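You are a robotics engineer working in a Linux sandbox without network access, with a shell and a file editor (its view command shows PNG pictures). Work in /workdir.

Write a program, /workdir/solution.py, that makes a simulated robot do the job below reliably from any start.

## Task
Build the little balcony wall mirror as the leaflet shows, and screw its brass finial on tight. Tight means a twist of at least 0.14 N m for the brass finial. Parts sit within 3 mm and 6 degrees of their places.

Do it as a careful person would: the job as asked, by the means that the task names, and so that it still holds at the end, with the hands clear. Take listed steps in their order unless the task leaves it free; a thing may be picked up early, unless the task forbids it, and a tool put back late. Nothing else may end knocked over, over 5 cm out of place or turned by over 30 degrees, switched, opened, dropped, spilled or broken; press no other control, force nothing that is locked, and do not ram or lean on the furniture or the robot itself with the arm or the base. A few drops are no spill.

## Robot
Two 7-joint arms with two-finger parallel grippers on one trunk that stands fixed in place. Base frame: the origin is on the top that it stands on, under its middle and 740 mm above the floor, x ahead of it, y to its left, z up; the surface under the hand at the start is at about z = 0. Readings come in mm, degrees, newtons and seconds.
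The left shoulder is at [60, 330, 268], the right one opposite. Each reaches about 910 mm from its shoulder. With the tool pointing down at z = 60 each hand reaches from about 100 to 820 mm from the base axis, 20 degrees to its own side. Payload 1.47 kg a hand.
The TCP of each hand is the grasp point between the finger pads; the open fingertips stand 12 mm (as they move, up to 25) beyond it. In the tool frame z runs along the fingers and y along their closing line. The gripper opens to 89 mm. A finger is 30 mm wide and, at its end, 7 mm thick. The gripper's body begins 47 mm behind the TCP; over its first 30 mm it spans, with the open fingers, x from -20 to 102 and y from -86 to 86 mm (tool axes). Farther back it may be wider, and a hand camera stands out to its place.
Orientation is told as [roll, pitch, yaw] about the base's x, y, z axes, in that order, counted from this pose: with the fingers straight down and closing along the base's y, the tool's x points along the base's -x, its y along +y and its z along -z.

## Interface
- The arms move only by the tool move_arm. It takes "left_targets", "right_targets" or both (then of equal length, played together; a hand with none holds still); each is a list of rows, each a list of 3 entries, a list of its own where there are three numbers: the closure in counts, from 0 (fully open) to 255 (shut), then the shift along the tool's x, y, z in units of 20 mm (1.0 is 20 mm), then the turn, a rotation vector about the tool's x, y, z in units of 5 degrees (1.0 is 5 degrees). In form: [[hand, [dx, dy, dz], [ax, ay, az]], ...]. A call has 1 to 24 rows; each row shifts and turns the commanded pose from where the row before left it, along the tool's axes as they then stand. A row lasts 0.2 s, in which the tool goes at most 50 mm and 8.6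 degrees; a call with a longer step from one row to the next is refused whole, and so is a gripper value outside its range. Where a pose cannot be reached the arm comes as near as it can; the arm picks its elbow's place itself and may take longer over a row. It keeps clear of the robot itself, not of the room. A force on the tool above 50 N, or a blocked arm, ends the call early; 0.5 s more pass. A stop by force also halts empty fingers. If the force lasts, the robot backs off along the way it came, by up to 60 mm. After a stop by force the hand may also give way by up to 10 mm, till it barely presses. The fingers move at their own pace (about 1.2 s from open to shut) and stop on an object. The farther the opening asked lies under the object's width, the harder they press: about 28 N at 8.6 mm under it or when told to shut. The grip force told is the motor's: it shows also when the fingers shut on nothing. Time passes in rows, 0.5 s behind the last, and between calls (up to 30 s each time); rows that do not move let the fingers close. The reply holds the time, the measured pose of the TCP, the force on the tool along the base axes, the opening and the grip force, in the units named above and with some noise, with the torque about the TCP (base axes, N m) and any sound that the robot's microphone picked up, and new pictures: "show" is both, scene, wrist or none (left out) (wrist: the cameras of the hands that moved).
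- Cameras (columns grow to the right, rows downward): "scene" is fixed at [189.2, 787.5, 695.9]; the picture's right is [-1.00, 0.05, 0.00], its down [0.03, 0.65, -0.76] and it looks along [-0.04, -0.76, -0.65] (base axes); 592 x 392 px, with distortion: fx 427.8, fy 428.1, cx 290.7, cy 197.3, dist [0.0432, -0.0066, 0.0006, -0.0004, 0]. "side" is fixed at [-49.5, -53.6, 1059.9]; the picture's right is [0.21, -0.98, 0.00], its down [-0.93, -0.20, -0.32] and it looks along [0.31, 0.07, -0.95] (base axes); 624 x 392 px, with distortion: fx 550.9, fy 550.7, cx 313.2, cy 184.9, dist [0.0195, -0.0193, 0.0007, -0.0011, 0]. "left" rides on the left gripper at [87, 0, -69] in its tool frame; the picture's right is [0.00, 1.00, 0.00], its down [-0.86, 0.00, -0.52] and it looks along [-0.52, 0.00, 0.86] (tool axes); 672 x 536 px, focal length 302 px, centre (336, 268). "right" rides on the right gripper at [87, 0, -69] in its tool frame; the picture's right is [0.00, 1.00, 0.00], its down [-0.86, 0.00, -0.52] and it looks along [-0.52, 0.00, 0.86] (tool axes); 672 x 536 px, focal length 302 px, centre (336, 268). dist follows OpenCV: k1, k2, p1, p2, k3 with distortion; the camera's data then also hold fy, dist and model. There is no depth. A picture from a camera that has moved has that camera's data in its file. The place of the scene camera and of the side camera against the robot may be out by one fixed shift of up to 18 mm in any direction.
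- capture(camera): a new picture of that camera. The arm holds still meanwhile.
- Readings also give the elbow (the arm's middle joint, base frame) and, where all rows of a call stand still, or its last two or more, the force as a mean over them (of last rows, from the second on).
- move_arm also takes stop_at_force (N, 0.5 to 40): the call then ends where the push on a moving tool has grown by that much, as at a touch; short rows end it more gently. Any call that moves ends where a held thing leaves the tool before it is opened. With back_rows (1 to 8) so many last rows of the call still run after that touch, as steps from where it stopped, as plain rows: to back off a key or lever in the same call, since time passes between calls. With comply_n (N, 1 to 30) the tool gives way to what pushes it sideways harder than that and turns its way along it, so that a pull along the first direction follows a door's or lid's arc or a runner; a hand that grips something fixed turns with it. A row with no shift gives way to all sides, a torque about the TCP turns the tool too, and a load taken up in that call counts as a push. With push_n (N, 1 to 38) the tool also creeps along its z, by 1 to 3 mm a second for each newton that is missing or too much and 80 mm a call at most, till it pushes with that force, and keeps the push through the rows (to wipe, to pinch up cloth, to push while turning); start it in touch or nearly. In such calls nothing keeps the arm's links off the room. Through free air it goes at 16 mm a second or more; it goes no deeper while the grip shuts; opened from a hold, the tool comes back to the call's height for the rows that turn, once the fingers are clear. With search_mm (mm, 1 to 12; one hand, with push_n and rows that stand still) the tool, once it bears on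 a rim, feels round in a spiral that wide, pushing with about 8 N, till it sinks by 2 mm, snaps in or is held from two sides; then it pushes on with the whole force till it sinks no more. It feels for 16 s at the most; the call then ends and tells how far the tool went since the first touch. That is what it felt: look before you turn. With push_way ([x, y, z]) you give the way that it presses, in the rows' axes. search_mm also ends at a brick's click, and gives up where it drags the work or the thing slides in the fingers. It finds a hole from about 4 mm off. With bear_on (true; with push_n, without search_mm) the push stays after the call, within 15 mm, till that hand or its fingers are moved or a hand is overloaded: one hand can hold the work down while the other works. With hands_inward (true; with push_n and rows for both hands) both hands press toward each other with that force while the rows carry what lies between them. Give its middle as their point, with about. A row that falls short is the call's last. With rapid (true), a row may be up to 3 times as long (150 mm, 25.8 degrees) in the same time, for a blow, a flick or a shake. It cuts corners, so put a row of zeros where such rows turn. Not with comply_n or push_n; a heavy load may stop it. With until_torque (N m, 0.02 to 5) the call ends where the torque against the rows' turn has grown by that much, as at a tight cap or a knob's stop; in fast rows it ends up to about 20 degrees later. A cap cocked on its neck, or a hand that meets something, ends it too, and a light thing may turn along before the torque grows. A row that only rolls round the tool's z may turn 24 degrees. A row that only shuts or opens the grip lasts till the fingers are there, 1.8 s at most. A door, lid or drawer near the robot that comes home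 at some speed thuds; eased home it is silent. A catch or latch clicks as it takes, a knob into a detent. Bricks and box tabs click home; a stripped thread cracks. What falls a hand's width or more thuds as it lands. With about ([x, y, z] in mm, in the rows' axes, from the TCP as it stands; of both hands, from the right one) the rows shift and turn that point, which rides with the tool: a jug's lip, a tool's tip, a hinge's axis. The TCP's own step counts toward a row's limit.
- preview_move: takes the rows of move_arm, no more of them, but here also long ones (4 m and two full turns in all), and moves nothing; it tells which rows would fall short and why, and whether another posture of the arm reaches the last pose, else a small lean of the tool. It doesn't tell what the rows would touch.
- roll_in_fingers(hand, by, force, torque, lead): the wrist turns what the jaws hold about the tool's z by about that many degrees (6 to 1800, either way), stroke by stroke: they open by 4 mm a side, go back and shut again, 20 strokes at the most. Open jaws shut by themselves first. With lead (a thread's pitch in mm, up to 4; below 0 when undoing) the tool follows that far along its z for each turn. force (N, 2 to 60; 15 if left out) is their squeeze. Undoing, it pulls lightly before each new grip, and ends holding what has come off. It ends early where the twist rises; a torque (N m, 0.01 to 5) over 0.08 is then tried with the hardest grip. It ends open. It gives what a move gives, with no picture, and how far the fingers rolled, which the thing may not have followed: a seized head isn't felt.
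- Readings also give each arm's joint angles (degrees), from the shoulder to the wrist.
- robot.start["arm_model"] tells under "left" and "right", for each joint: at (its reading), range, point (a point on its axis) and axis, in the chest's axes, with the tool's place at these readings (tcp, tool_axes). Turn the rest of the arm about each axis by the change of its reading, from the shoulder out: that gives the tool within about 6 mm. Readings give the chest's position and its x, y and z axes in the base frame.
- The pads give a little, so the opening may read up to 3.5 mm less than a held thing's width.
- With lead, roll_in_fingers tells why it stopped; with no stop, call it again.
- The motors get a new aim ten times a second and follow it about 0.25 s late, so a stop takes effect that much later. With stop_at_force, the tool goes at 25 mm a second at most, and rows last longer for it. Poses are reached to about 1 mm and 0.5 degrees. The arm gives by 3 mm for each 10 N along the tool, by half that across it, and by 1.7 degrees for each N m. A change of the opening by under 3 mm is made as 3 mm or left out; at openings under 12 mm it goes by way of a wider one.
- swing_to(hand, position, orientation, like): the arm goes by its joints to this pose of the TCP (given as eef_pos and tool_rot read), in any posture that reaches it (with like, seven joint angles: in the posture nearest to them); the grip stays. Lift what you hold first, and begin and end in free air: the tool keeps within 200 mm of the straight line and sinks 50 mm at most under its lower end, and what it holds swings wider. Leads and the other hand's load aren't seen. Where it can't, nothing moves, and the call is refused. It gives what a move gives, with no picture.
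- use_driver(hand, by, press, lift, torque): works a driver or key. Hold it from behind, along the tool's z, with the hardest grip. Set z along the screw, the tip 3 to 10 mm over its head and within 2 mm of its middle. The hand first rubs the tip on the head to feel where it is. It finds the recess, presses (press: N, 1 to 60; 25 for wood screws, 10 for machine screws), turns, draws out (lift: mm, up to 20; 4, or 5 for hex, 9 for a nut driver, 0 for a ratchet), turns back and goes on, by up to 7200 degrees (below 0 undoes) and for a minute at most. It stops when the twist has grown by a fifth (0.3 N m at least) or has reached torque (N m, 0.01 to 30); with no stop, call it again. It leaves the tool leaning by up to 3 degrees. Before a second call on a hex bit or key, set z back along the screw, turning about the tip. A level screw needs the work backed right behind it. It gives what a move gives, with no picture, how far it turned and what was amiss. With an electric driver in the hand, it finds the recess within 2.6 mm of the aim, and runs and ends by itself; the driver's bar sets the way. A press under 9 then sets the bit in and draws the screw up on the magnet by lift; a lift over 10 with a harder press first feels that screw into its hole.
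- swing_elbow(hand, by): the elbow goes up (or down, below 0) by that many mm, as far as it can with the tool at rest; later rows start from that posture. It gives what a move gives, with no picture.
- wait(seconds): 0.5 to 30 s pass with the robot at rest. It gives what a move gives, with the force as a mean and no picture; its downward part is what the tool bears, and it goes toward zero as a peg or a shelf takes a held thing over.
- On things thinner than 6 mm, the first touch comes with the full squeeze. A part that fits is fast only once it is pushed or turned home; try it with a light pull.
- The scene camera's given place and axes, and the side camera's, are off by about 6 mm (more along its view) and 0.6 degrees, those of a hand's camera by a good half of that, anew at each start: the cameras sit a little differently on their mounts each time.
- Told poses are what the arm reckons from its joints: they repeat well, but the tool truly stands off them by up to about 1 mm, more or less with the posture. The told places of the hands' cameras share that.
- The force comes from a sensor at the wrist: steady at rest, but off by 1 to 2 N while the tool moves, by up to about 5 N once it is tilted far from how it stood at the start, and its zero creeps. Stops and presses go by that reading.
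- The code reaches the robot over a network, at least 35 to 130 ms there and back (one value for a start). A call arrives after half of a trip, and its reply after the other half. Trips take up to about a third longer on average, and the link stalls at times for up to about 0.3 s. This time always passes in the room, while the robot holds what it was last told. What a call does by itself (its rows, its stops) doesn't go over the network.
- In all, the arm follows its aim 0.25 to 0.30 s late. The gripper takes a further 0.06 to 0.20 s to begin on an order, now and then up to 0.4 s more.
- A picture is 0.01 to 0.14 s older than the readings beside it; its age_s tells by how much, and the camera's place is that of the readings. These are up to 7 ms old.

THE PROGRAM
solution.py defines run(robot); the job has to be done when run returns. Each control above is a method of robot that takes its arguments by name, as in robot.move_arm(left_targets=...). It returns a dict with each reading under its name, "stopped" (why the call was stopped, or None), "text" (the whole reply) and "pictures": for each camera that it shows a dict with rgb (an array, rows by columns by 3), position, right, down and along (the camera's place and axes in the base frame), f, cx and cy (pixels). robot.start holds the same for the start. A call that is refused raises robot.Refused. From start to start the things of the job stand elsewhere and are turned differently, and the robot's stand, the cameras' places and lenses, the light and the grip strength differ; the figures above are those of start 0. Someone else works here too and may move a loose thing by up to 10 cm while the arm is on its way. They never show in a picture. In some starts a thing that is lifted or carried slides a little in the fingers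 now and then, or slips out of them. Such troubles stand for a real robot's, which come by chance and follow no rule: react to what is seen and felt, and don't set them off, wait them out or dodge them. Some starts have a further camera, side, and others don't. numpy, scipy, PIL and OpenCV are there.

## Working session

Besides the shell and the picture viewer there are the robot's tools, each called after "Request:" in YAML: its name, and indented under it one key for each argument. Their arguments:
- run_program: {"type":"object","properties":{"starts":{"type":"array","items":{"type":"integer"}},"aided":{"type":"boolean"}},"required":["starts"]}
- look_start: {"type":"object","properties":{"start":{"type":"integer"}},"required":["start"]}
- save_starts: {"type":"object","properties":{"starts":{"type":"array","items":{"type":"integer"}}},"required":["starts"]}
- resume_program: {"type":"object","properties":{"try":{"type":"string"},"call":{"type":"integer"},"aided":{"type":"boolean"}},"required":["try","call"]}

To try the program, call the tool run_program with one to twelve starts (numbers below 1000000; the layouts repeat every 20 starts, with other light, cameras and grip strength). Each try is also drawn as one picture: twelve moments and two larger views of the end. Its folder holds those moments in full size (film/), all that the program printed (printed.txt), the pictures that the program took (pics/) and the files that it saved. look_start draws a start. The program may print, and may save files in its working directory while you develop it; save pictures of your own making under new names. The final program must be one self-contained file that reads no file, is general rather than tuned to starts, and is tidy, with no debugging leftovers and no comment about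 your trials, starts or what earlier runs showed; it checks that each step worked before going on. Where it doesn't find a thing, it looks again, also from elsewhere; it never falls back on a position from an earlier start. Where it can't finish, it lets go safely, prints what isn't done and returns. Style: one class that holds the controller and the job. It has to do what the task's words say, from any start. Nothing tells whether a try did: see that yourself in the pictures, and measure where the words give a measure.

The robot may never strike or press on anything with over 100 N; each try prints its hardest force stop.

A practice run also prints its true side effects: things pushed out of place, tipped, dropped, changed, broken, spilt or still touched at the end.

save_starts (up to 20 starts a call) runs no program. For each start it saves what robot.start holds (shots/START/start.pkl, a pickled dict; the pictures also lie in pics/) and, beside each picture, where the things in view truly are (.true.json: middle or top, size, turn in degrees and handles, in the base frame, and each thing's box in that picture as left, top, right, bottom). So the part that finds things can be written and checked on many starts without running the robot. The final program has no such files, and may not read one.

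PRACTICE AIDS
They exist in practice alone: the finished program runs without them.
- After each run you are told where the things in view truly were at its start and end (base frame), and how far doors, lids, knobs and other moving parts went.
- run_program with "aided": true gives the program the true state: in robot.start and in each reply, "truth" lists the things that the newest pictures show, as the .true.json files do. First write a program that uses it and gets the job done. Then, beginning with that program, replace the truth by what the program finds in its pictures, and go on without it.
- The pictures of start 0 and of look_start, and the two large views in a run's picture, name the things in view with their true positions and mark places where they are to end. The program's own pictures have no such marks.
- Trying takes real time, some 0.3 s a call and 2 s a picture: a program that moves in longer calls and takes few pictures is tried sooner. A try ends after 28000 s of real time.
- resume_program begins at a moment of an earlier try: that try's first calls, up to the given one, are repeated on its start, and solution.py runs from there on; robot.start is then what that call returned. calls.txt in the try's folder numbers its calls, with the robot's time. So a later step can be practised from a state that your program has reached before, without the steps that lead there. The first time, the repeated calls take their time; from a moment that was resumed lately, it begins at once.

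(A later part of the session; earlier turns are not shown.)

```bash
cd /workdir; cat src/50_look.py src/60_handle.py
```

```text
    # ------------------------------------------------------------ looking

    def snap(self, hand):
        picture = self.call("capture", camera=hand)["pictures"][hand]
        if self.mounts[hand] is None:
            camera = pose_of(picture["position"], [picture[name] for name in ("right", "down", "along")])
            self.mounts[hand] = inverse(self.tool(hand)) @ camera
        if len(self.casts[hand]) < 7:
            self.casts[hand].append(colour_gains(picture["rgb"]))
        image = np.float32(picture["rgb"] * np.median(self.casts[hand], axis=0))
        return Record(image=cv2.GaussianBlur(image, (0, 0), 0.6), camera=self.tool(hand) @ self.mounts[hand],
                      focal=picture["f"], centre=np.array([picture["cx"], picture["cy"]]),
                      hand=hand, tool=self.tool(hand), gap=self.gap(hand))

    def shape_of(self, kind):
        """The sill is looked for together with what is built on it."""
        return with_riders(SHAPES[kind], [(part.pose, SHAPES[part.kind]) for part in self.things if part.carrier == kind])

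    def blockers(self, view, without=()):
        """What may hide a thing in the picture."""
        things = [thing for thing in self.things if thing.trust > TRUSTED and thing.kind not in TRAYS
                  and not any(thing is other or thing.carrier == other.kind for other in without)]
        return [(view.tool, gripper_solids(view.gap)[0])] + self.solids_of(things)

    def floor_at(self, point):
        trays = [thing for thing in self.things if thing.kind in TRAYS]
        inside = any(distance(carry(inverse(tray.pose), [(*point[:2], 2)]), SHAPES[tray.kind].solids[0])[0] < 0
                     for tray in trays)
        return 5.0 if inside else 0.0

    def settled(self, kind, pose):
        """The nearest pose in which the thing rests on the table or on a tray."""
        pose, posture = max(itertools.product([pose @ turn for turn in likenesses(kind)], POSTURES[kind]),
                            key=lambda pair: round(pair[0][2, :3] @ pair[1][2, :3], 5))
        rest = frame(yaw=bearing((pose @ inverse(posture))[:3, 0])) @ posture
        middle = carry(pose, SHAPES[kind].middle)
        floor = self.floor_at(middle) if kind in GRASPS else 0.0
        return shifted(rest, np.r_[(middle - carry(rest, SHAPES[kind].middle))[:2], floor])

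    def refit(self, view, kind, pose, blockers):
        guess = self.settled(kind, pose)
        middle = frame(carry(guess, SHAPES[kind].middle))
        return fit(view, self.shape_of(kind), guess, middle, (4, 4, 1, 0.3, 0.3, 4), blockers)

    def track(self, view, thing):
        """Fits a resting thing where it was last seen. Tells whether the picture shows it there."""
        model, blockers = SHAPES[thing.kind], self.blockers(view, [thing])
        result = self.refit(view, thing.kind, thing.pose, blockers)
        close = detail(view, thing.kind, thing.pose) > CLOSE.get(thing.kind, 0) and result.seen > 0.6
        if result.seen < (0.15 if thing.kind == "sill" else 0.5) or not (close or result.match > thing.trust - 0.2):
            return False
        if thing.kind in ("short railing", "canopy") and result.match > TRUSTED:
            middle = frame(carry(result.pose, model.middle))
            rival = self.refit(view, thing.kind, middle @ frame(yaw=180) @ inverse(middle) @ result.pose, blockers)
            thing.lead += (result.match - rival.match) * (detail(view, thing.kind, thing.pose) / 40) ** 2
            if thing.lead < 0:
                result, thing.lead = rival, -thing.lead
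        thing.trust = result.match if close else max(thing.trust, result.match)
        if result.match > TRUSTED:
            thing.pose, thing.close = result.pose, close
        return result.match > TRUSTED

    def spot(self, view, family):
        """All things of this family that the picture seems to show."""
        earlier = sum(FAMILIES[:FAMILIES.index(family)], ())
        known = [thing for thing in self.things if thing.trust > TRUSTED and thing.kind not in TRAYS
                 and (thing.carrier in SIDES or (thing.carrier or thing.kind) in earlier)]
        masks = [(view.tool, gripper_solids(view.gap)[0])] + self.solids_of(known)
        covered = silhouette(view, masks + (self.robot_parts(view.hand) if "pillar" in earlier else []))
        blockers, found = self.blockers(view, sum(map(self.loose, family), [])), []
        for kind in family:
            postures = POSTURES[kind] if kind in self.upset else POSTURES[kind][:1]
            for sighting in sightings(view, kind, self.shape_of(kind), postures, covered, blockers):
                result = self.refit(view, kind, sighting.pose, blockers)
                enough = 0.75 if kind in TRAYS else max(TRUSTED, FOUND - sighting.score)
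                if result.seen > enough and result.match > enough and detail(view, kind, result.pose) > 14:
                    found.append(Record(kind=kind, pose=result.pose, carrier=None, trust=result.match, lead=0.0,
                                        close=detail(view, kind, result.pose) > CLOSE.get(kind, 0)))
        return found

    def review(self, view, families=FAMILIES):
        """Brings the loose things up to date with the picture, and adds those that are missing."""
        for family in families:
            loose = sum(map(self.loose, family), [])
            wanted = {kind: 1 + (kind in PAIRS) - sum(thing.kind == kind for thing in self.things if thing.carrier)
                      for kind in family}
            for thing in loose:
                self.track(view, thing)
            if len(loose) < sum(wanted.values()) or any(thing.trust < SURE for thing in loose):
                rest = [thing for thing in self.things if thing.kind not in family or thing.carrier]
                self.things = rest + list(best_company(loose + self.spot(view, family), wanted))

    def look_from(self, hand, pose, families=FAMILIES):
        self.park(OTHER[hand])
        self.travel(hand, pose)
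        view = self.snap(hand)
        self.review(view, families)
        return view

    def inspect(self, hand, thing, reach=250):
        """Looks at the thing from near by, with whichever hand can. Yields a picture from each side in turn."""
        for turn, lean, side in itertools.product((0, 45, -45, 90, -90, 180), (-25, 0, 25), (hand, OTHER[hand])):
            middle = carry(self.place_of(thing), SHAPES[thing.kind].middle)
            pose = viewpoint(middle, reach, 180 + turn, lean)
            view = Record(camera=pose @ self.mounts[side])
            others = [other for other in self.things if other is not thing and not other.carrier == thing.carrier == "sill"]
            if (not self.load(side) and joints_for(self.arms[side], pose) is not None and self.free(side, [pose], 25, 15)
                    and in_sight(view, middle[None] + 10 * UP, self.solids_of(others) + self.robot_parts(side), 3.0)[0]):
                self.park(OTHER[side])
                if self.reaches(side, pose):
                    yield self.look_from(side, pose)

    def locate(self, hand, kind):
        """The surest loose thing of this kind; while there is none, both hands go round their lookouts."""
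        for side, number in [(side, n) for side in (hand, OTHER[hand]) for n in range(len(LOOKOUTS))] + [(None, 0)]:
            trusted = [thing for thing in self.loose(kind) if thing.trust > TRUSTED]
            if trusted:
                return max(trusted, key=lambda thing: thing.trust)
            if side and joints_for(self.arms[side], lookout(side, number)) is not None:
                self.look_from(side, lookout(side, number))
        raise RuntimeError(f"the {kind} is nowhere to be seen")

    def survey(self, hand):
        """Finds how the hand's camera truly sits, from pictures of the sill taken all round, and what they show."""
        model, centre = self.shape_of("sill"), frame((0, 0, 50))
        views = [self.look_from(hand, lookout(hand, number), FAMILIES[:2])
                 for number in ((0, 1, 2) if hand == "right" else (1,))]
        self.locate(hand, "leaflet")
        self.locate(hand, "sill")
        way = bearing(self.sill.pose[:3, 3] - self.arms[hand].points[0])
        shots = []
        for turn, reach, lean in ((50, 330, 20), (115, 370, 0), (180, 310, 25), (245, 370, 0), (310, 330, 20)):
            pose = viewpoint(carry(self.sill.pose, centre[:3, 3]), reach, way - SIDES[hand] * turn, lean)
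            if joints_for(self.arms[hand], pose) is None or not self.free(hand, [pose], 25, 15):
                continue
            view = self.look_from(hand, pose, FAMILIES[:2])
            views.append(view)
            result = fit(view, model, self.sill.pose, self.sill.pose @ centre, (8, 8, 8, 2, 2, 4),
                         self.blockers(view, [self.sill]), (10, 6, 4, 3, 2, 2))
            if result.match > TRUSTED and result.seen > 0.5:
                shots.append((view.camera, inverse(view.camera) @ result.pose @ centre))
        rest = self.settled("sill", self.sill.pose) @ centre

        def misses(changes):
            back = inverse(rest @ twist(changes[6:]))
            errors = [untwist(back @ camera @ twist(changes[:6]) @ seen) / (0.5, 0.5, 1, 0.3, 0.3, 0.15)
                      for camera, seen in shots]
            return np.concatenate(errors + [changes / (3, 3, 3, 0.4, 0.4, 0.4, 99, 99, 0.3, 0.05, 0.05, 99)])

        answer = least_squares(misses, np.zeros(12))
        if len(shots) < 3 or np.abs(answer.fun).max() > 5:
            raise RuntimeError(f"the {hand} camera's pictures of the sill disagree")
        self.mounts[hand] = self.mounts[hand] @ twist(answer.x[:6])
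        self.sill.pose = rest @ twist(answer.x[6:]) @ inverse(centre)
        for view in views:
            view.camera = view.camera @ twist(answer.x[:6])
            self.review(view)

    # ------------------------------------------------------------ choosing where to take hold

    def awkwardness(self, hand, tool, gaps, obstacles, least):
        """The cost of coming straight down to this pose; infinite where the least room or the reach is lacking."""
        arm, room = self.arms[hand], 10.0
        for gap, rise in [(gap, 0) for gap in gaps] + [(max(gaps), rise) for rise in (8, 18, 35, 70, 130)]:
            points, margins = hand_cloud(gap)
            room = clearance(carry(tool, points) + UP * rise, margins, obstacles, room)
            if room < least:
                return np.inf
        angles = descent(arm, tool, 110)
        if angles is None or any(max(apart(tool, other)) < 4 for other in self.out_of_reach[hand]):
            return np.inf
        cramp = max(0, 30 - np.abs(arm.limits.T - angles).min())
        stretch = max(0, norm((carry(tool, (0, 0, -300)) - arm.points[0])[:2]) - 500)
        return 20 / (max(room, 0) + 1) - 1.8 + cramp / 12 + stretch / 60

    def reaches(self, hand, tool, straight=False):
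        """Asks the robot whether the hand gets there, in any posture or straight from where it is."""
        step = untwist(inverse(self.tool(hand)) @ tool)
        row = [self.closures[hand], (step[:3] / 20).tolist(), (step[3:] / 5).tolist()]
        text = self.call("preview_move", **{hand + "_targets": [row]})["text"]
        if "every row is in reach" in text or (not straight and "another posture of the arm reaches" in text):
            return True
        self.out_of_reach[hand].append(tool)
        return False

    def ranked(self, hand, options, gaps, obstacles, least, most=24):
        """Of the options, each with a tool pose and a cost, those that have room, the cheapest first."""
        rated = []
        for option in sorted(options, key=lambda option: option.cost):
            if len(rated) == most or sum(other.cost < option.cost + 1.5 for other in rated) > 3:
                break
            option.cost += self.awkwardness(hand, option.tool, gaps, obstacles, least)
            if option.cost < np.inf:
                rated.append(option)
        return sorted(rated, key=lambda option: option.cost)

    def seatings(self, hand, step, thing, hold, width, most=3, least=1.5):
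        """The ways to bring a part that lies so in the hand to its seat; best is to face the sill's front."""
        options = []
        for turn in likenesses(step.kind):
            tool = self.sill.pose @ step.seat @ turn @ inverse(hold)
            facing = np.cos(np.radians(heading_of(tool) - bearing(self.sill.pose[:3, 1])))
            if step.kind != "finial" or can_screw(self.arms[hand], tool):
                options.append(Record(tool=tool, seat=step.seat @ turn, cost=1 - facing))
        return self.ranked(hand, options, (width, width + 10), self.obstacles(hand, thing), least, most)

    def free_spots(self, hand, thing):
        """The places on the table that are most open and easiest to reach, each with a cost."""
        spots = np.array(list(itertools.product(range(160, 561, 20), range(-560, 561, 20), [0])), float)
        obstacles = self.scenery(hand, thing)[1:] + [(np.eye(4), TRUNK)]
        low, high = (np.min([distance(carry(inverse(pose), spots + UP * z), box)
                             for pose, solids in obstacles for box in solids], axis=0).clip(0, 140) for z in (8, 110))
        stretch = np.abs(norm((spots - self.arms[hand].points[0])[:, :2], axis=1) - 380)
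        haul = norm(spots - self.place_of(thing)[:3, 3], axis=1) + np.abs(spots[:, 1])
        costs = (280 - low - high) / 40 + stretch / 50 + haul / 300 + 99 * ((low < 55) | (high < 75))
        chosen = []
        for i in np.argsort(costs):
            if len(chosen) < 5 and costs[i] < 99 and all(norm(spots[i] - spot) > 70 for _, spot in chosen):
                chosen.append((costs[i], spots[i]))
        return chosen

    def landings(self, hand, thing, spots, hold, width, most=1):
        """The ways to put down a part that lies so in the hand: upright if it can stand, else lying."""
        model, options = SHAPES[thing.kind], []
        upright = np.degrees(np.arctan2(hold[0, 2], -hold[2, 2]))
        for lean in {np.clip(upright, -STEEPEST, STEEPEST), upright - np.copysign(90, upright), 0.0}:
            tool = tool_pose((0, 0, 0), 0, lean)
            tilt = tilt_of(tool @ hold)
            stands = tilt < STANDS[thing.kind]
            foot = np.r_[carry(tool @ hold, model.middle)[:2], carry(tool @ hold, model.points)[:, 2].min()]
            tool = shifted(tool, -foot)
            clear = carry(tool, hand_cloud(width + 10)[0])[:, 2].min() > 0.5
            if clear and abs(lean) <= STEEPEST and (stands or abs(tilt - 90) < 3):
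                options += [Record(tool=frame(spot, yaw=heading) @ tool, cost=cost + (tilt / 15 if stands else 10))
                            for cost, spot in spots for heading in range(0, 360, 30)]
        return self.ranked(hand, options, (width, width + 10), self.obstacles(hand, thing), 0.5, most)

    def plan_grasp(self, hand, thing, grasps, sequel):
        """The cheapest grasp, counting the cheapest of the ways on from there that the sequel lists."""
        self.park(OTHER[hand])
        plans, obstacles, own = [], self.obstacles(hand, thing), self.solids_of([thing])
        for choice in sorted(grasps, key=lambda choice: choice.cost) + [None]:
            while plans and (choice is None or plans[0].cost < choice.cost + 4):
                plan = plans.pop(0)
                if self.reaches(hand, plan.tool) and self.reaches(hand, shifted(plan.tool, UP * 110)):
                    return plan
            if choice is None:
                return None
            gap = choice.width + 16
            tools = [thing.pose @ turn @ choice.tool for turn in likenesses(thing.kind)]
            options = [Record(tool=tool, grasp=choice, cost=choice.cost + tilt_of(tool @ FINGERS_DOWN) / 30)
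                       for tool in tools if abs(tool[2, 1]) < 0.1 and tool[2, 2] < -0.4]
            if options and clearance(carry(options[0].tool, hand_cloud(gap)[0]), 0.0, own) > 3:
                options = self.ranked(hand, options, (choice.width, gap), obstacles, 0.7)
                for onward in sequel(inverse(choice.tool), choice.width)[:1] if options else ():
                    plans += [Record(hand=hand, tool=option.tool, grasp=choice, cost=option.cost + onward.cost)
                              for option in options]
                    plans.sort(key=lambda plan: plan.cost)

    def choose(self, step, thing):
        """The plan for taking the thing, and whether its grasp serves to seat it. The nearer hand is asked first."""
        for direct in (True, False):
            plans = []
            for hand in sorted(SIDES, key=lambda hand: -SIDES[hand] * thing.pose[1, 3]):
                if not any(plan.cost < (8 if direct else 16) for plan in plans):
                    sequel = (functools.partial(self.seatings, hand, step, thing) if direct else
                              functools.partial(self.landings, hand, thing, self.free_spots(hand, thing)))
                    plan = self.plan_grasp(hand, thing, (GRASPS if direct else SPARE_GRASPS)[step.kind], sequel)
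                    plans += [plan] if plan else []
            if plans:
                return min(plans, key=lambda plan: plan.cost), direct
        raise RuntimeError(f"there is no way to take the {step.kind}")
```

```bash
cd /workdir; cat src/65_pick.py src/70_place.py; cat dev/prac.py dev/run_a.py mk.sh dev/lg.sh
```

```text
    # ------------------------------------------------------------ picking up

    def find_again(self, hand, kind, plan):
        """Looks once more; gives the thing and the tool's pose for it, or None if the plan no longer holds."""
        view = self.snap(hand)
        self.review(view)
        options = [(thing, thing.pose @ turn @ plan.grasp.tool) for thing in self.loose(kind)
                   if self.track(view, thing) for turn in likenesses(kind)]
        for thing, tool in sorted(options, key=lambda option: sum(apart(option[1], plan.tool)))[:1]:
            gaps = (plan.grasp.width, plan.grasp.width + 16)
            cost = self.awkwardness(hand, tool, gaps, self.obstacles(hand, thing), 0.0)
            if max(apart(tool, plan.tool)) < 10 and cost < np.inf and self.reaches(hand, tool, True):
                return thing, tool
        return None

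    def pick(self, hand, kind, plan):
        """Comes down in stages, looking at each, and lifts the thing. Tells whether it was where planned."""
        self.park(OTHER[hand])
        self.set_gap(hand, plan.grasp.width + 16)
        self.travel(hand, shifted(plan.tool, UP * 110))
        found = self.find_again(hand, kind, plan)
        if found:
            thing, plan.tool = found
            top = carry(thing.pose, SHAPES[kind].points)[:, 2].max()
            lowest = carry(plan.tool, hand_cloud(plan.grasp.width + 16)[0])[:, 2].min()
            self.move(hand, shifted(plan.tool, UP * (top - lowest + 12)))
            found = self.find_again(hand, kind, plan)
        if found:
            self.grip(hand, *found, plan.grasp.width)
        return bool(found)

    def grip(self, hand, thing, tool, width):
        self.move(hand, shifted(tool, UP * (self.tool(hand)[2, 3] - tool[2, 3] - 4)))
        self.move(hand, tool, 4.0, stop_at_force=6)
        self.set_gap(hand, 0)
        if not width - 4 < self.gap(hand) < width + 2:
            self.set_gap(hand, width + 16)
            raise RuntimeError(f"the fingers missed the {thing.kind}")
        thing.carrier, thing.width = hand, width
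        thing.pose = thing.taken = inverse(self.tool(hand)) @ thing.pose
        self.move(hand, shifted(tool, UP * 15), 4.0)
        self.move(hand, shifted(tool, UP * 60))
        self.check_hold(self.snap(hand))

    def check_hold(self, view):
        """Finds how the part lies between the fingers: as it was taken, unless it has plainly slid."""
        thing = self.load(view.hand)
        if view.gap < thing.width - 4:
            raise RuntimeError(f"the {thing.kind} has slipped out")
        pads = view.tool @ frame((0, 0, fingertip(view.gap) - 8))
        blockers = [(view.tool, gripper_solids(view.gap + 7)[0])]
        result, slid = (fit(view, SHAPES[thing.kind], view.tool @ thing.taken, pads, spread, blockers)
                        for spread in ((0.4, 0.7, 0.3, 0.4, 0.5, 0.4), (0.8, 0.7, 4, 0.4, 5, 0.4)))
        if slid.match > result.match + 0.1:
            result, thing.taken = slid, inverse(view.tool) @ slid.pose
        if result.match < GLIMPSED:
            raise RuntimeError(f"the {thing.kind} has slipped")
        thing.pose = inverse(view.tool) @ result.pose
        return result

    def fetch(self, step):
        """Takes the step's part and tells in which hand. What cannot go straight to its seat is first set aside."""
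        for _ in range(8):
            thing = self.locate(step.hand, step.kind)
            if step.kind in self.upset and not thing.close:
                next(self.inspect(step.hand, thing), None)
                thing = self.locate(step.hand, step.kind)
            plan, direct = self.choose(step, thing)
            if self.pick(plan.hand, step.kind, plan):
                if direct:
                    return plan.hand
                self.set_aside(plan.hand)
        raise RuntimeError(f"the {step.kind} is not where it seems to be")

    # ------------------------------------------------------------ putting down

    def press_down(self, hand, goal, force=4):
        """Sinks gently to the goal. Tells how far above it the hand has stopped."""
        self.play(hand, self.rows(hand, goal, 1.5, 1.0), stop_at_force=force)
        return self.tool(hand)[2, 3] - goal[2, 3]

    def feel_in(self, hand, goal, slack):
        """Sinks to within the slack of the goal; wherever the part meets a rim, it is lifted and tried beside."""
        thing, best, hops = self.load(hand), np.inf, iter(())
        while True:
            short = self.press_down(hand, goal)
            if short < slack:
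                return short
            if short < best - 1.5:
                best, middle, hops = short, goal, iter(HOPS)
            hop = next(hops, None)
            if hop is None or self.gap(hand) < thing.width - 4:
                raise RuntimeError(f"the {thing.kind} does not go into its seat")
            goal = shifted(middle, carry(frame(yaw=heading_of(middle)), hop))
            self.move(hand, shifted(self.tool(hand), 2 * UP))
            self.move(hand, shifted(goal, (best + 2) * UP))

    def withdraw(self, hand, width):
        self.set_gap(hand, width + 10)
        self.move(hand, shifted(self.tool(hand), UP * 25), 8.0)
        self.move(hand, shifted(self.tool(hand), UP * 60))

    def set_aside(self, hand):
        """Puts the held part down on a free spot of the table."""
        thing = self.load(hand)
        options = self.landings(hand, thing, self.free_spots(hand, thing), thing.pose, thing.width, 20)
        tool = next((option.tool for option in options if self.reaches(hand, option.tool)), None)
        if tool is None:
            raise RuntimeError(f"there is no room to put the {thing.kind} down")
        self.travel(hand, shifted(tool, UP * 80))
        self.move(hand, shifted(tool, UP * 10), stop_at_force=6)
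        if self.press_down(hand, shifted(tool, -5 * UP)) > 9:
            raise RuntimeError(f"something is in the way of the {thing.kind}")
        thing.carrier, thing.pose = None, self.settled(thing.kind, self.place_of(thing))
        self.withdraw(hand, thing.width)
        self.review(self.snap(hand))

    def line_up(self, hand, step):
        """Brings the part over its seat. Gives the seat, turned as the part is."""
        thing = self.load(hand)
        for _ in range(5):
            self.locate(hand, "sill")
            plans = self.seatings(hand, step, thing, thing.pose, thing.width, 24, -1.5)
            plan = next((plan for plan in plans if self.reaches(hand, plan.tool)), None)
            if plan is None:
                raise RuntimeError(f"the {hand} hand finds no way to the seat of the {step.kind}")
            ahead = carry(frame(yaw=heading_of(plan.tool)), (80 * (step.kind == "canopy"), 0, 0))
            self.travel(hand, shifted(plan.tool, ahead + UP * (step.entry + 70)))
            for rise in (8, 5):
                view = self.snap(hand)
                self.check_hold(view)
                in_view = visible_contour(view, self.shape_of("sill"), self.sill.pose, self.blockers(view, [self.sill]))[1]
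                if not self.track(view, self.sill) and (rise == 8 or in_view > 0.3):
                    self.sill.trust = 0.0
                    self.review(view, [("sill",)])
                    break
                goal = self.sill.pose @ plan.seat @ inverse(thing.pose)
                if max(apart(goal, plan.tool)) > 10 or not self.reaches(hand, goal, True):
                    break
                self.move(hand, shifted(goal, UP * (step.entry + rise)), 5.0, stop_at_force=6)
            else:
                return plan.seat
        raise RuntimeError("the sill is not where it seems to be")

    def wedge_in(self, hand, step, goal):
        """Dips a railing's corner into the slot, slides it to the slot's end and levels it. Gives the goal from there."""
        hold, (slope, back) = self.load(hand).pose, WEDGES[step.kind]
        end = np.sign(inverse(hold)[0, 3]) if SHAPES[step.kind].period == 180 else -1
        corner = hold @ frame((end * SHAPES[step.kind].hull[:, 0].max(), 0, 0))
        tilt = corner @ frame(pitch=end * slope) @ inverse(corner)
        along = end * (goal @ hold)[:3, 0]
        dipped = shifted(goal @ tilt, 3.5 * UP - back * along)
        self.move(hand, shifted(dipped, UP * (step.entry + 1.5)))
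        self.feel_in(hand, dipped, 1.5)
        self.play(hand, self.rows(hand, shifted(self.tool(hand), (back + 0.6) * along), 1.5), stop_at_force=2.5)
        goal = shifted(goal, (1, 1, 0) * (self.tool(hand) @ inverse(tilt) - goal)[:3, 3])
        if self.press_down(hand, shifted(goal, 2.5 * UP), 7) > 1.5:
            raise RuntimeError(f"the {step.kind} does not go into its slot")
        return goal

    def insert(self, hand, step):
        """Lowers the held part into its seat and lets go of it once it is seen to be there."""
        seat, thing = self.line_up(hand, step), self.load(hand)
        goal = self.sill.pose @ seat @ inverse(thing.pose)
        if step.kind in WEDGES:
            goal = self.wedge_in(hand, step, goal)
        if self.feel_in(hand, shifted(goal, -5 * UP), 7.5) < 0.7:
            raise RuntimeError(f"the {step.kind} meets no seat")
        self.check_hold(self.snap(hand))
        miss = untwist(inverse(self.sill.pose @ seat) @ self.place_of(thing))
        if abs(miss[2]) > 3 or norm(miss[3:5]) > 4:
            raise RuntimeError(f"the {step.kind} has slid in the fingers instead of going in")
        thing.carrier, thing.pose = "sill", seat
        self.withdraw(hand, thing.width)

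    def check_seat(self, hand, thing):
        view = self.snap(hand)
        self.track(view, self.sill)
        seat = self.place_of(thing)
        middle = frame(carry(seat, SHAPES[thing.kind].middle))
        result = fit(view, SHAPES[thing.kind], seat, middle, (1, 1, 2, 1, 1, 1), self.blockers(view, [thing]))
        return result, apart(seat, result.pose)

    # ------------------------------------------------------------ the finial

    def start_thread(self, hand, step):
        """Feels the height of the stud's top with the finial's rim, then lowers the finial's hole onto it."""
        seat, thing = self.line_up(hand, step), self.load(hand)
        goal = self.sill.pose @ seat @ inverse(thing.pose)
        beside = goal @ frame((0, 4, 0))
        self.move(hand, shifted(beside, UP * (step.entry + 4)))
        rim = self.press_down(hand, beside)
        if abs(rim - step.entry) > 3:
            raise RuntimeError("the finial does not meet the stud")
        for pose in (beside, goal):
            self.move(hand, shifted(pose, UP * (rim + 2)))
        self.feel_in(hand, goal, rim - 1.5)
        thing.carrier, thing.pose = "sill", seat

    def screw_down(self, hand):
        """Spins the finial until it bears on the dome, with too little twist to drag the mirror far round."""
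        start = heading_of(self.tool(hand))
        self.closures[hand] = round(255 * (1 - 30 / 88.9))
        for _ in range(4):
            if self.call("roll_in_fingers", hand=hand, by=900, lead=PITCH, torque=0.05)["stopped"]:
                return
            self.roll(hand, -((start - heading_of(self.tool(hand)) + 45) % 360 - 45), 15)
        raise RuntimeError("the finial does not come down on the dome")

    def tighten(self, hand):
        """Turns on in small steps, pressing the mirror onto the table so that it stays. Gives the twist reached."""
        zero, best = self.readings[hand + "_torque"][2], 0.0
        self.set_gap(hand, 0)
        for count in range(24):
            self.roll(hand, 3, 2, push_n=6 + count / 6)
            torque = self.readings[hand + "_torque"][2] - zero
            best = max(best, torque)
            if best >= TIGHT + 0.05 or (best >= TIGHT + 0.02 and torque < best - 0.03):
                break
        return best

    def add(self, step):
        hand = self.fetch(step)
        thing = self.load(hand)
        if step.kind == "finial":
            self.start_thread(hand, step)
            self.screw_down(hand)
            self.torque = self.tighten(hand)
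            self.withdraw(hand, 24)
        else:
            self.insert(hand, step)
        self.check_seat(hand, thing)


# ---- practice wrapper (logging only)
import pickle,time,traceback
np.set_printoptions(precision=1,suppress=True,linewidth=200)
KIND={'mirror wall sill':'sill','short railing':'short railing','long railing':'long railing','turned pillar':'pillar','red canopy':'canopy','white dome':'dome','brass finial':'finial','balcony mirror leaflet':'leaflet','canopy tray':'canopy tray','railing tray':'railing tray'}
LOG=open('log.txt','w')
def log(*a): print(*a,file=LOG,flush=True)
def brief(p): return '%s y%.1f t%.1f'%(p[:3,3].round(1),bearing(p[:3,0]) if tilt_of(p)<45 or abs(p[2,0])<0.5 else bearing(p[:3,2]),tilt_of(p))
_fit=fit; FITS=[]
def fit(view,model,guess,pivot,spread,*a,**k):
    r=_fit(view,model,guess,pivot,spread,*a,**k); return r
class P(MirrorBuilder):
    n=0; views=None
    def call(self,control,**a):
        try: r=super().call(control,**a)
        except self.robot.Refused as e: log('   REFUSED',control,str(e)[:200]); raise
        self.n+=1
        h=a.get('hand') or ('left' if 'left_targets' in a else 'right')
        if control=='preview_move': 'every row' in r['text'] or 'another posture' in r['text'] or log('   #%d preview'%self.n,h,r['text'].split('row 1:')[-1][:80])
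        elif control!='capture' and ('short' in r['text'] or (r['stopped'] and 'as much as was asked' not in r['stopped']) or set(a)-{'left_targets','right_targets','hand','position','orientation','like','stop_at_force','push_n'} or 'sound' in r['text'].lower() or 'hear' in r['text'].lower()):
            log('   #%d t%.0f'%(self.n,r['time']),control,{k:v for k,v in a.items() if 'targets' not in k and k not in('hand','position','orientation','like')},'->',np.array(r[h+'_eef_pos']),'F',np.array(r[h+'_force']),'gap',r[h+'_finger_gap'],'|',r['stopped'],'|',' '.join(l for l in r['text'].split('\n') if not l.startswith(('left_','right_','time','chest','left joints','right joints','stopped')))[:260])
        return r
    def snap(self,hand):
        v=super().snap(hand); v.n=self.n
        self.views=self.views or {}
        self.views[self.n]=dict(camera=v.camera,focal=v.focal,centre=v.centre,tool=v.tool,gap=v.gap,hand=hand,gains=np.median(self.casts[hand],axis=0),truth=self.readings.get('truth'),readings={k:x for k,x in self.readings.items() if k.startswith(('left_','right_'))},before=[(t.kind,self.place_of(t),t.carrier,t.trust) for t in self.things])
        self.last=self.n
        return v
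    def note(self,view):
        self.views[view.n]['after']=[(t.kind,self.place_of(t),t.carrier,t.trust) for t in self.things]; self.views[view.n]['camera']=view.camera
    def review(self,view,*a,**k):
        t0=time.process_time(); super().review(view,*a,**k); self.note(view)
        if not (a or k): log('#%d review %s %.1fs:'%(view.n,view.hand,time.process_time()-t0),' '.join('%s%s:%.2f%s'%(t.kind[:3],t.kind.split()[-1][0],t.trust,self.err(t,view)) for t in sorted(self.things,key=lambda t:list(SHAPES).index(t.kind)) if not t.carrier))
    def err(self,t,view):
        tr=[x for x in self.views[view.n]['truth'] or [] if KIND.get(x['name'])==t.kind]
        if not tr or t.kind=='leaflet': return ''
        m=SHAPES[t.kind]; pts=surface(m.solids,400.); c=carry(self.place_of(t),(pts.min(0)+pts.max(0))/2)
        x=min(tr,key=lambda x:norm(c-x['centre'])); e=norm(c-x['centre']); dy=wrapped(bearing(self.place_of(t)[:3,0])-x['yaw']) if m.period else 0
        if m.period==180: dy=wrapped(2*dy)/2
        return '(e%.0f,%.0f)'%(e,dy) if e>2.5 or abs(dy)>2.5 else ''
    def survey(self,hand):
        super().survey(hand); log('calibrated',hand,untwist(self.mounts[hand]).round(1).tolist(),'sill',brief(self.sill.pose))
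    def stash(self,name):
        pickle.dump({k:getattr(self,k) for k in ('things','mounts','casts','closures','upset','out_of_reach','arms','n')},open('state_%s.pkl'%name,'wb')); log('STASH',name,'call',self.n)
    def restore(self,run,name):
        self.__dict__.update(pickle.load(open('/workdir/runs/%s/state_%s.pkl'%(run,name),'rb'))); self.call('wait',seconds=0.5)
    def save(self):
        pickle.dump(self.views,open('views.pkl','wb'))
    def plan_grasp(self,hand,thing,*a):
        t0=time.process_time(); n=self.n; p=super().plan_grasp(hand,thing,*a)
        log('plan',hand,a[1].func.__name__[:4],thing.kind,brief(thing.pose),'%.1fs %d previews'%(time.process_time()-t0,self.n-n),p and ('cost %.1f tool %s hd %.0f lean %.0f local %s'%(p.cost,p.tool[:3,3],bearing(p.tool[:3,1])-90,np.degrees(np.arcsin(p.tool[2,0])),p.grasp.tool[:3,3])))
        return p
    def check_hold(self,view):
        t=self.load(view.hand)
        try: r=super().check_hold(view)
        finally: self.note(view)
        log('#%d hold'%view.n,t.kind,'m%.2f s%.2f'%(r.match,r.seen),r.change.round(2).tolist(),'gap',view.gap); return r
    def check_seat(self,hand,thing):
        r=super().check_seat(hand,thing); self.views[self.last]['after']=[(t.kind,self.place_of(t),t.carrier,t.trust) for t in self.things]
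        log('#%d SEAT'%self.last,thing.kind,'m%.2f s%.2f'%(r[0].match,r[0].seen),r[0].change.round(1).tolist()); return r
    def track(self,view,thing):
        old=thing.pose; r=super().track(view,thing)
        if thing.kind=='sill' and self.load(view.hand): log('#%d sill'%view.n,r,'%.2f'%thing.trust,untwist(inverse(old)@thing.pose).round(2).tolist(),'z%.2f'%thing.pose[2,3])
        return r
    def roll(self,hand,*a,**k):
        super().roll(hand,*a,**k); r=self.readings; log('ROLL',a,'T',r[hand+'_torque'],'gap',r[hand+'_finger_gap'],'z',r[hand+'_eef_pos'][2],r[hand+'_joint angles'])
    def press_down(self,hand,goal,*a,**k):
        r=super().press_down(hand,goal,*a,**k); log('PRESS',self.load(hand).kind,'short %.1f'%r,'at',self.tool(hand)[:3,3].round(2).tolist(),'F',self.readings[hand+'_force'],'T',self.readings[hand+'_torque'],'#%d'%self.n); return r
def run(robot):
    b=P(robot)
    try:
        b.survey('right'); b.survey('left')
        for t in b.things: log(t.kind,brief(t.pose),round(t.trust,2),round(t.lead,2))
        for i,s in enumerate(STEPS):
            b.stash(i); log('==== STEP',s.kind); b.add(s)
        b.stash(8); print('done',b.torque); b.park('left'); b.park('right')
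    except Exception: log(traceback.format_exc()); print(traceback.format_exc()[-100:])
    b.save()
#!/bin/sh
cd /workdir && cat src/*.py dev/prac.py dev/$1.py > solution.py && python3 -c "exec(open('solution.py').read().replace(\"open('log.txt','w')\",'None'))" && wc -l solution.py
#!/bin/sh
# lg.sh run [from-pattern] [lines]
sed -n "/${2:-==== STEP}/,\$p" /workdir/runs/$1/log.txt | grep -v " review \|^    [ ~^]*[~^]$\|^  File\|^    [a-z]" | sed 's/ T \[[^]]*\]//' | cut -c1-${W:-170} | head -${3:-60}
```

```bash
cd /workdir; for s in 7 9 16; do echo "=== $s"; tail -32 runs/027_start$s/log.txt | grep -v " review " | cut -c1-330; done
```

```text
=== 7
ROLL (np.float64(-180.7181510939286), 15) T [-0.04, 0.08, 0.0] gap 29.6 z 193.7 [28.8, 2.1, 27.5, 120.9, -0.2, 55.8, -46.8]
   #415 t706 roll_in_fingers {'by': 900, 'lead': 1.0, 'torque': 0.05} -> [322.5  63.2 191.9] F [ 0.2 -0.1  0.2] gap 30.4 | the twist at the wrist rose to the torque asked for | fingers rolled: 330.0 strokes: 4
ROLL (3, 2) T [-0.22, 0.11, 0.0] gap 20.4 z 191.6 [30.6, 2.0, 25.8, 121.5, -0.9, 55.3, 75.8]
ROLL (3, 2) T [-0.18, 0.09, -0.03] gap 20.0 z 191.4 [30.7, 2.0, 25.7, 121.4, -0.9, 55.4, 78.6]
ROLL (3, 2) T [-0.21, 0.08, 0.02] gap 20.0 z 191.4 [30.8, 2.0, 25.7, 121.4, -1.0, 55.3, 81.6]
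ROLL (3, 2) T [-0.17, 0.07, 0.06] gap 19.6 z 191.3 [30.8, 2.1, 25.6, 121.3, -0.9, 55.4, 84.5]
ROLL (3, 2) T [-0.25, 0.14, 0.07] gap 19.6 z 191.3 [30.8, 2.2, 25.5, 121.2, -0.7, 55.5, 87.4]
ROLL (3, 2) T [-0.32, 0.1, 0.08] gap 19.6 z 191.2 [30.9, 2.1, 25.5, 121.4, -0.9, 55.4, 90.6]
ROLL (3, 2) T [-0.32, 0.2, 0.08] gap 19.6 z 191.2 [31.0, 2.2, 25.4, 121.3, -1.0, 55.5, 93.5]
ROLL (3, 2) T [-0.26, 0.14, 0.11] gap 19.6 z 191.2 [31.1, 2.2, 25.4, 121.2, -1.1, 55.5, 96.7]
ROLL (3, 2) T [-0.31, 0.2, 0.1] gap 19.6 z 191.1 [31.1, 2.1, 25.3, 121.3, -1.0, 55.4, 99.6]
ROLL (3, 2) T [-0.28, 0.19, 0.1] gap 19.6 z 191.1 [31.1, 2.2, 25.3, 121.3, -1.0, 55.5, 102.6]
ROLL (3, 2) T [-0.13, 0.15, 0.11] gap 19.6 z 191.1 [31.2, 2.2, 25.2, 121.2, -1.2, 55.6, 105.8]
ROLL (3, 2) T [-0.29, 0.2, 0.11] gap 19.6 z 191.1 [31.2, 2.1, 25.2, 121.4, -0.9, 55.4, 108.5]
ROLL (3, 2) T [-0.21, 0.14, 0.12] gap 19.6 z 191.0 [31.3, 2.1, 25.1, 121.4, -0.9, 55.4, 111.6]
ROLL (3, 2) T [-0.07, 0.11, 0.15] gap 19.6 z 190.9 [31.3, 2.2, 25.1, 121.3, -0.9, 55.4, 114.4]
ROLL (3, 2) T [-0.07, 0.12, 0.14] gap 19.6 z 190.9 [31.4, 2.2, 25.0, 121.3, -1.0, 55.4, 117.4]
ROLL (3, 2) T [-0.04, 0.14, 0.22] gap 19.6 z 190.9 [31.5, 2.1, 24.9, 121.4, -0.9, 55.3, 120.5]
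Traceback (most recent call last):
  File "solution.py", line 1600, in run
    b.stash(i); log('==== STEP',s.kind); b.add(s)
                                         ~~~~~^^^
  File "solution.py", line 1521, in add
    self.withdraw(hand, 24)
    ~~~~~~~~~~~~~^^^^^^^^^^
  File "solution.py", line 1392, in withdraw
    self.move(hand, shifted(self.tool(hand), UP * 25), 8.0)
    ~~~~~~~~~^^^^^^^^^^^^^^^^^^^^^^^^^^^^^^^^^^^^^^^^^^^^^^
  File "solution.py", line 902, in move
    raise RuntimeError(f"the {hand} hand was stopped on its way: {self.readings['stopped']}")
RuntimeError: the right hand was stopped on its way: None

=== 9
plan left seat finial [ 165.5 -199.6    9.5] y139.7 t89.9 0.2s 1 previews None
plan right land finial [ 165.5 -199.6    9.5] y139.7 t89.9 3.3s 2 previews cost 26.6 tool [ 158.6 -193.7   33.1] hd -40 lean -30 local [23.6  0.   9.1]
plan left land finial [ 165.5 -199.6    9.5] y139.7 t89.9 2.1s 2 previews cost 25.8 tool [ 150.4 -192.6   31.4] hd -130 lean -15 local [10. 20. 16.]
   REFUSED swing_to it found no way there; nothing moved
   REFUSED swing_to it found no way there; nothing moved
   REFUSED swing_to it found no way there; nothing moved
   REFUSED swing_to it found no way there; nothing moved
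   REFUSED swing_to it found no way there; nothing moved
   REFUSED swing_to it found no way there; nothing moved
   REFUSED swing_to it found no way there; nothing moved
   REFUSED swing_to it found no way there; nothing moved
   REFUSED swing_to it found no way there; nothing moved
   #314 t458 move_arm {} -> [ 150.7 -192.9  256.8] F [-0.3 -0.4 -0.1] gap 48.0 | None | left hand out of reach, approached as far as the arm can: row 2 (row 2: the arm would meet the other arm; short by 16.0 mm and 0.0 degrees)
Traceback (most recent call last):
  File "solution.py", line 1600, in run
    b.stash(i); log('==== STEP',s.kind); b.add(s)
                                         ~~~~~^^^
  File "solution.py", line 1515, in add
    hand = self.fetch(step)
  File "solution.py", line 1361, in fetch
    if self.pick(plan.hand, step.kind, plan):
       ~~~~~~~~~^^^^^^^^^^^^^^^^^^^^^^^^^^^^
  File "solution.py", line 1312, in pick
    self.travel(hand, shifted(plan.tool, UP * 110))
    ~~~~~~~~~~~^^^^^^^^^^^^^^^^^^^^^^^^^^^^^^^^^^^^
  File "solution.py", line 998, in travel
    return self.move(hand, goal) if apart(last.pose, goal)[0] > 2 else None
           ~~~~~~~~~^^^^^^^^^^^^
  File "solution.py", line 902, in move
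    raise RuntimeError(f"the {hand} hand was stopped on its way: {self.readings['stopped']}")
RuntimeError: the left hand was stopped on its way: None

=== 16
plan left seat short railing [286.5 144.4   5.1] y-96.5 t0.0 1.6s 2 previews cost 5.6 tool [289.4 169.   50.5] hd 83 lean 10 local [-24.7   0.   45.4]
#44 hold short railing m0.91 s1.00 [0.15, 0.03, 0.02, 0.02, -0.01, -0.11, -0.06] gap 6.0
#49 hold short railing m0.84 s1.00 [0.21, 0.07, 0.01, 0.02, -0.05, -0.12, 0.22] gap 6.0
#49 sill True 0.95 [-0.58, -0.51, -1.29, -0.11, 0.27, -0.0] z-0.88
#52 hold short railing m0.70 s1.00 [0.01, 0.05, -0.02, 0.02, 0.03, -0.12, 0.21] gap 6.0
#52 sill True 0.93 [-0.4, 0.41, 1.21, 0.27, -0.0, 0.08] z0.33
PRESS short railing short 7.0 at [177.0, -130.4, 67.7] F [-0.2, 0.0, 0.3] T [-0.03, -0.04, 0.0] #56
PRESS short railing short 9.2 at [177.2, -130.2, 69.9] F [0.1, -0.1, 0.4] T [-0.01, 0.01, 0.02] #59
PRESS short railing short 11.2 at [177.0, -130.4, 71.9] F [0.2, 0.1, 0.4] T [-0.04, 0.02, 0.01] #62
PRESS short railing short 11.9 at [177.0, -130.1, 72.6] F [0.1, 0.0, 0.2] T [-0.02, 0.01, 0.01] #65
   #67 t115 move_arm {} -> [ 177.2 -130.4   74.7] F [-0.1 -0.2  0.8] gap 6.0 | None | left hand out of reach, approached as far as the arm can: row 1 (row 1: the arm would meet the other arm; short by 4.0 mm and 1.0 degrees)
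Traceback (most recent call last):
  File "solution.py", line 1600, in run
    b.stash(i); log('==== STEP',s.kind); b.add(s)
                                         ~~~~~^^^
  File "solution.py", line 1523, in add
    self.insert(hand, step)
    ~~~~~~~~~~~^^^^^^^^^^^^
  File "solution.py", line 1458, in insert
    goal = self.wedge_in(hand, step, goal)
  File "solution.py", line 1446, in wedge_in
    self.feel_in(hand, dipped, 1.5)
    ~~~~~~~~~~~~^^^^^^^^^^^^^^^^^^^
  File "solution.py", line 1388, in feel_in
    self.move(hand, shifted(goal, (best + 2) * UP))
    ~~~~~~~~~^^^^^^^^^^^^^^^^^^^^^^^^^^^^^^^^^^^^^^
  File "solution.py", line 902, in move
    raise RuntimeError(f"the {hand} hand was stopped on its way: {self.readings['stopped']}")
RuntimeError: the left hand was stopped on its way: None
```

```bash
cd /workdir; cat src/10_geometry.py src/35_arms.py
```

```text
"""Builds the balcony wall mirror: short railings, long railing, pillars, canopy, dome, finial.

Lengths are in mm and angles in degrees. A pose is a 4 x 4 matrix in the base frame.
Every thing is found by fitting its shape to the pictures of the hand cameras.
"""
import functools
import itertools
from types import SimpleNamespace as Record

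import cv2
import numpy as np
from scipy.optimize import least_squares
from scipy.spatial.transform import Rotation

inverse = np.linalg.inv
norm = np.linalg.norm
UP = np.array([0.0, 0.0, 1.0])


# ---------------------------------------------------------------- poses

def frame(place=(0, 0, 0), roll=0.0, pitch=0.0, yaw=0.0):
    pose = np.eye(4)
    pose[:3, :3] = Rotation.from_euler("xyz", [roll, pitch, yaw], degrees=True).as_matrix()
    pose[:3, 3] = place
    return pose


def pose_of(place, axes):
    pose = frame(place)
    pose[:3, :3] = Rotation.from_matrix(np.transpose(axes)).as_matrix()
    return pose


def twist(vector):
    """The pose given by a shift and a rotation vector."""
    pose = np.eye(4)
    pose[:3, :3] = cv2.Rodrigues(np.radians(np.asarray(vector[3:6], float)))[0]
    pose[:3, 3] = vector[:3]
    return pose


def untwist(pose):
    return np.r_[pose[:3, 3], Rotation.from_matrix(pose[:3, :3]).as_rotvec(degrees=True)]


def shifted(pose, shift):
    """The pose moved along the base's axes."""
    pose = pose.copy()
    pose[:3, 3] += shift
    return pose


def between(start, goal, share):
    pose = start @ twist(untwist(inverse(start) @ goal) * [0, 0, 0, share, share, share])
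    return shifted(pose, share * (goal[:3, 3] - start[:3, 3]))


def line(start, goal):
    """Poses about every 20 mm along the straight way."""
    return [between(start, goal, share) for share in np.linspace(0, 1, int(apart(start, goal)[0] / 20) + 4)]


def apart(one, other):
    """Distance and angle between two poses."""
    step = untwist(inverse(one) @ other)
    return norm(step[:3]), norm(step[3:])


def carry(pose, points):
    return np.asarray(points, float) @ pose[:3, :3].T + pose[:3, 3]


def bearing(vector):
    return np.degrees(np.arctan2(vector[1], vector[0]))


def wrapped(angle):
    return (angle + 180) % 360 - 180


def tilt_of(pose):
    return np.degrees(np.arccos(np.clip(pose[2, 2], -1, 1)))


def heading_of(tool):
    return bearing(tool[:3, 1]) - 90


FINGERS_DOWN = np.diag([-1.0, 1.0, -1.0, 1.0])


def tool_pose(place, heading, lean=0.0):
    """The hand camera looks toward the heading; a lean above 0 raises the camera's side."""
    return frame(place, 0, lean, heading) @ FINGERS_DOWN


# ---------------------------------------------------------------- arms

SIDES = {"left": 1, "right": -1}
OTHER = {"left": "right", "right": "left"}


def arm_chain(start, hand):
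    """The arm's joints and tool at the start, in the base frame."""
    model, chest = start["arm_model"][hand], pose_of(start["chest position"], start["chest axes"])
    tool = pose_of(model["tcp"], model["tool_axes"])
    axes = np.array(model["axis"]) @ chest[:3, :3].T
    return Record(at=np.array(model["at"]), limits=np.array(model["range"]), points=carry(chest, model["point"]),
                  axes=axes / norm(axes, axis=1, keepdims=True), tool=chest @ tool, side=SIDES[hand])


def arm_at(arm, angles):
    """The tool's pose, and each joint's point and axis."""
    turn, shift, points, axes = np.eye(3), np.zeros(3), [], []
    for point, axis, angle in zip(arm.points, arm.axes, np.radians(angles - arm.at)):
        points.append(turn @ point + shift)
        axes.append(turn @ axis)
        turn = turn @ cv2.Rodrigues(axis * angle)[0]
        shift = points[-1] - turn @ point
    pose = np.eye(4)
    pose[:3, :3], pose[:3, 3] = turn, shift
    return pose @ arm.tool, np.array(points), np.array(axes)


def joints_for(arm, pose, near=None):
    """Joint angles that reach the pose well inside their ranges, or None: elbow up, unless near others."""
    if near is not None:
        return solve_joints(arm, pose, near, 0)
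    way = bearing(carry(pose, (0, 0, -200)) - arm.points[0])
    roll = 180 - arm.side * (way - bearing(pose[:3, 1]) + 90)
    for swing in (0, -1, 1):
        seed = [-arm.side * way + 45 * swing, -17, -30 * swing, 120, 50 * swing, 75, wrapped(roll - 60 * swing)]
        angles = solve_joints(arm, pose, seed, 20)
        if angles is not None and arm_at(arm, angles)[1][3, 2] > 330:
            return angles
    return None


def descent(arm, pose, height):
    """The joint angles at the pose after coming down to it from that height, or None."""
    angles = joints_for(arm, shifted(pose, UP * height))
    for share in (0.5, 0.0):
        angles = None if angles is None else joints_for(arm, shifted(pose, UP * height * share), angles)
    return angles


def can_screw(arm, pose):
    """Whether the last joint alone can turn the tool on by well over half a turn from this pose."""
    angles, way = joints_for(arm, pose), np.sign(arm.axes[6] @ arm.tool[:3, 2])
    return angles is not None and arm.limits[6, 0] < angles[6] + 220 * way < arm.limits[6, 1]


def solve_joints(arm, pose, seed, relaxing):
    """For the first so many steps the spare freedom straightens the arm and draws it from its limits."""
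    low, high = (arm.limits + (5, -5)).T
    angles = np.array(seed, float)
    for step in range(40):
        tool, points, axes = arm_at(arm, angles)
        miss = np.r_[(pose[:3, 3] - tool[:3, 3]) / 300, cv2.Rodrigues(pose[:3, :3] @ tool[:3, :3].T)[0].ravel()]
        if step >= relaxing and norm(miss) < 1e-3:
            return angles
        slopes = np.vstack([np.cross(axes, tool[:3, 3] - points).T / 300, axes.T])
        ease = (np.clip(angles, low + 15, high - 15) - angles - angles * (0, 0, 0.1, 0, 0.1, 0, 0)) * (step < relaxing)
        free = np.ones(7)
        for _ in range(2):
            solver = (slopes * free).T @ inverse(slopes * free @ slopes.T + 1e-3 * np.eye(6))
            change = np.degrees(solver @ miss) + ease * free - solver @ slopes @ (ease * free)
            free = 1.0 * ((angles > low) | (change > 0)) * ((angles < high) | (change < 0))
            if free.all():
                break
        angles = np.clip(angles + change * 25 / max(25, np.abs(change).max()), low, high)
    return None


def limbs(arm, angles):
    """Upper arm and forearm as obstacles."""
    points = arm_at(arm, angles)[1]
    obstacles = []
    for a, b in (points[[1, 3]], points[[3, 5]]):
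        slope = np.degrees(np.arccos((b - a)[2] / norm(b - a)))
        obstacles.append((frame(a, 0, slope, bearing(b - a)), [rod(65, (-50, norm(b - a) + 50))]))
    return obstacles


@functools.lru_cache(maxsize=None)
def hand_cloud(gap):
    """Points all over the hand, each with the room that it wants: fingers may pass closer than the rest."""
    near, rest = gripper_solids(gap)
    fingers, body = surface(near[1:], 5.0), surface(near[:1] + rest, 12.0)
    return np.vstack([fingers, body]), np.r_[np.zeros(len(fingers)), np.full(len(body), 3.0)]


def clearance(points, margins, obstacles, enough=40.0):
    """The least room between the points, less their margins, and the obstacles: pairs of pose and solids."""
    least = enough
    for pose, solids in obstacles:
        local = carry(inverse(pose), points)
        low, high = local.min(0), local.max(0)
        for box in solids:
            if np.maximum(box.low - high, low - box.high).max() < least + np.max(margins):
                least = min(least, (distance(local, box) - margins).min())
    return least
```

```bash
cd /workdir; tail -5 runs/027_start7/calls.txt | cut -c1-400; echo; tail -8 runs/027_start16/calls.txt | cut -c1-300; echo; grep -n "#43[0-9]\|#44[0-9]" runs/027_start7/log.txt | cut -c1-400; ls runs/027_start7
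```

```text
430 721.2 s move_arm
431 722.2 s move_arm
432 723.2 s move_arm
433 724.8 s move_arm
434 726.2 s move_arm

60 106.6 s move_arm
61 107.3 s move_arm
62 109.5 s move_arm
63 110.3 s move_arm
64 111.1 s move_arm
65 113.2 s move_arm
66 114.0 s move_arm
67 114.8 s move_arm

calls.txt
film
film.png
log.txt
pics
printed.txt
solution.py
state_0.pkl
state_1.pkl
state_2.pkl
state_3.pkl
state_4.pkl
state_5.pkl
state_6.pkl
state_7.pkl
views.pkl
```

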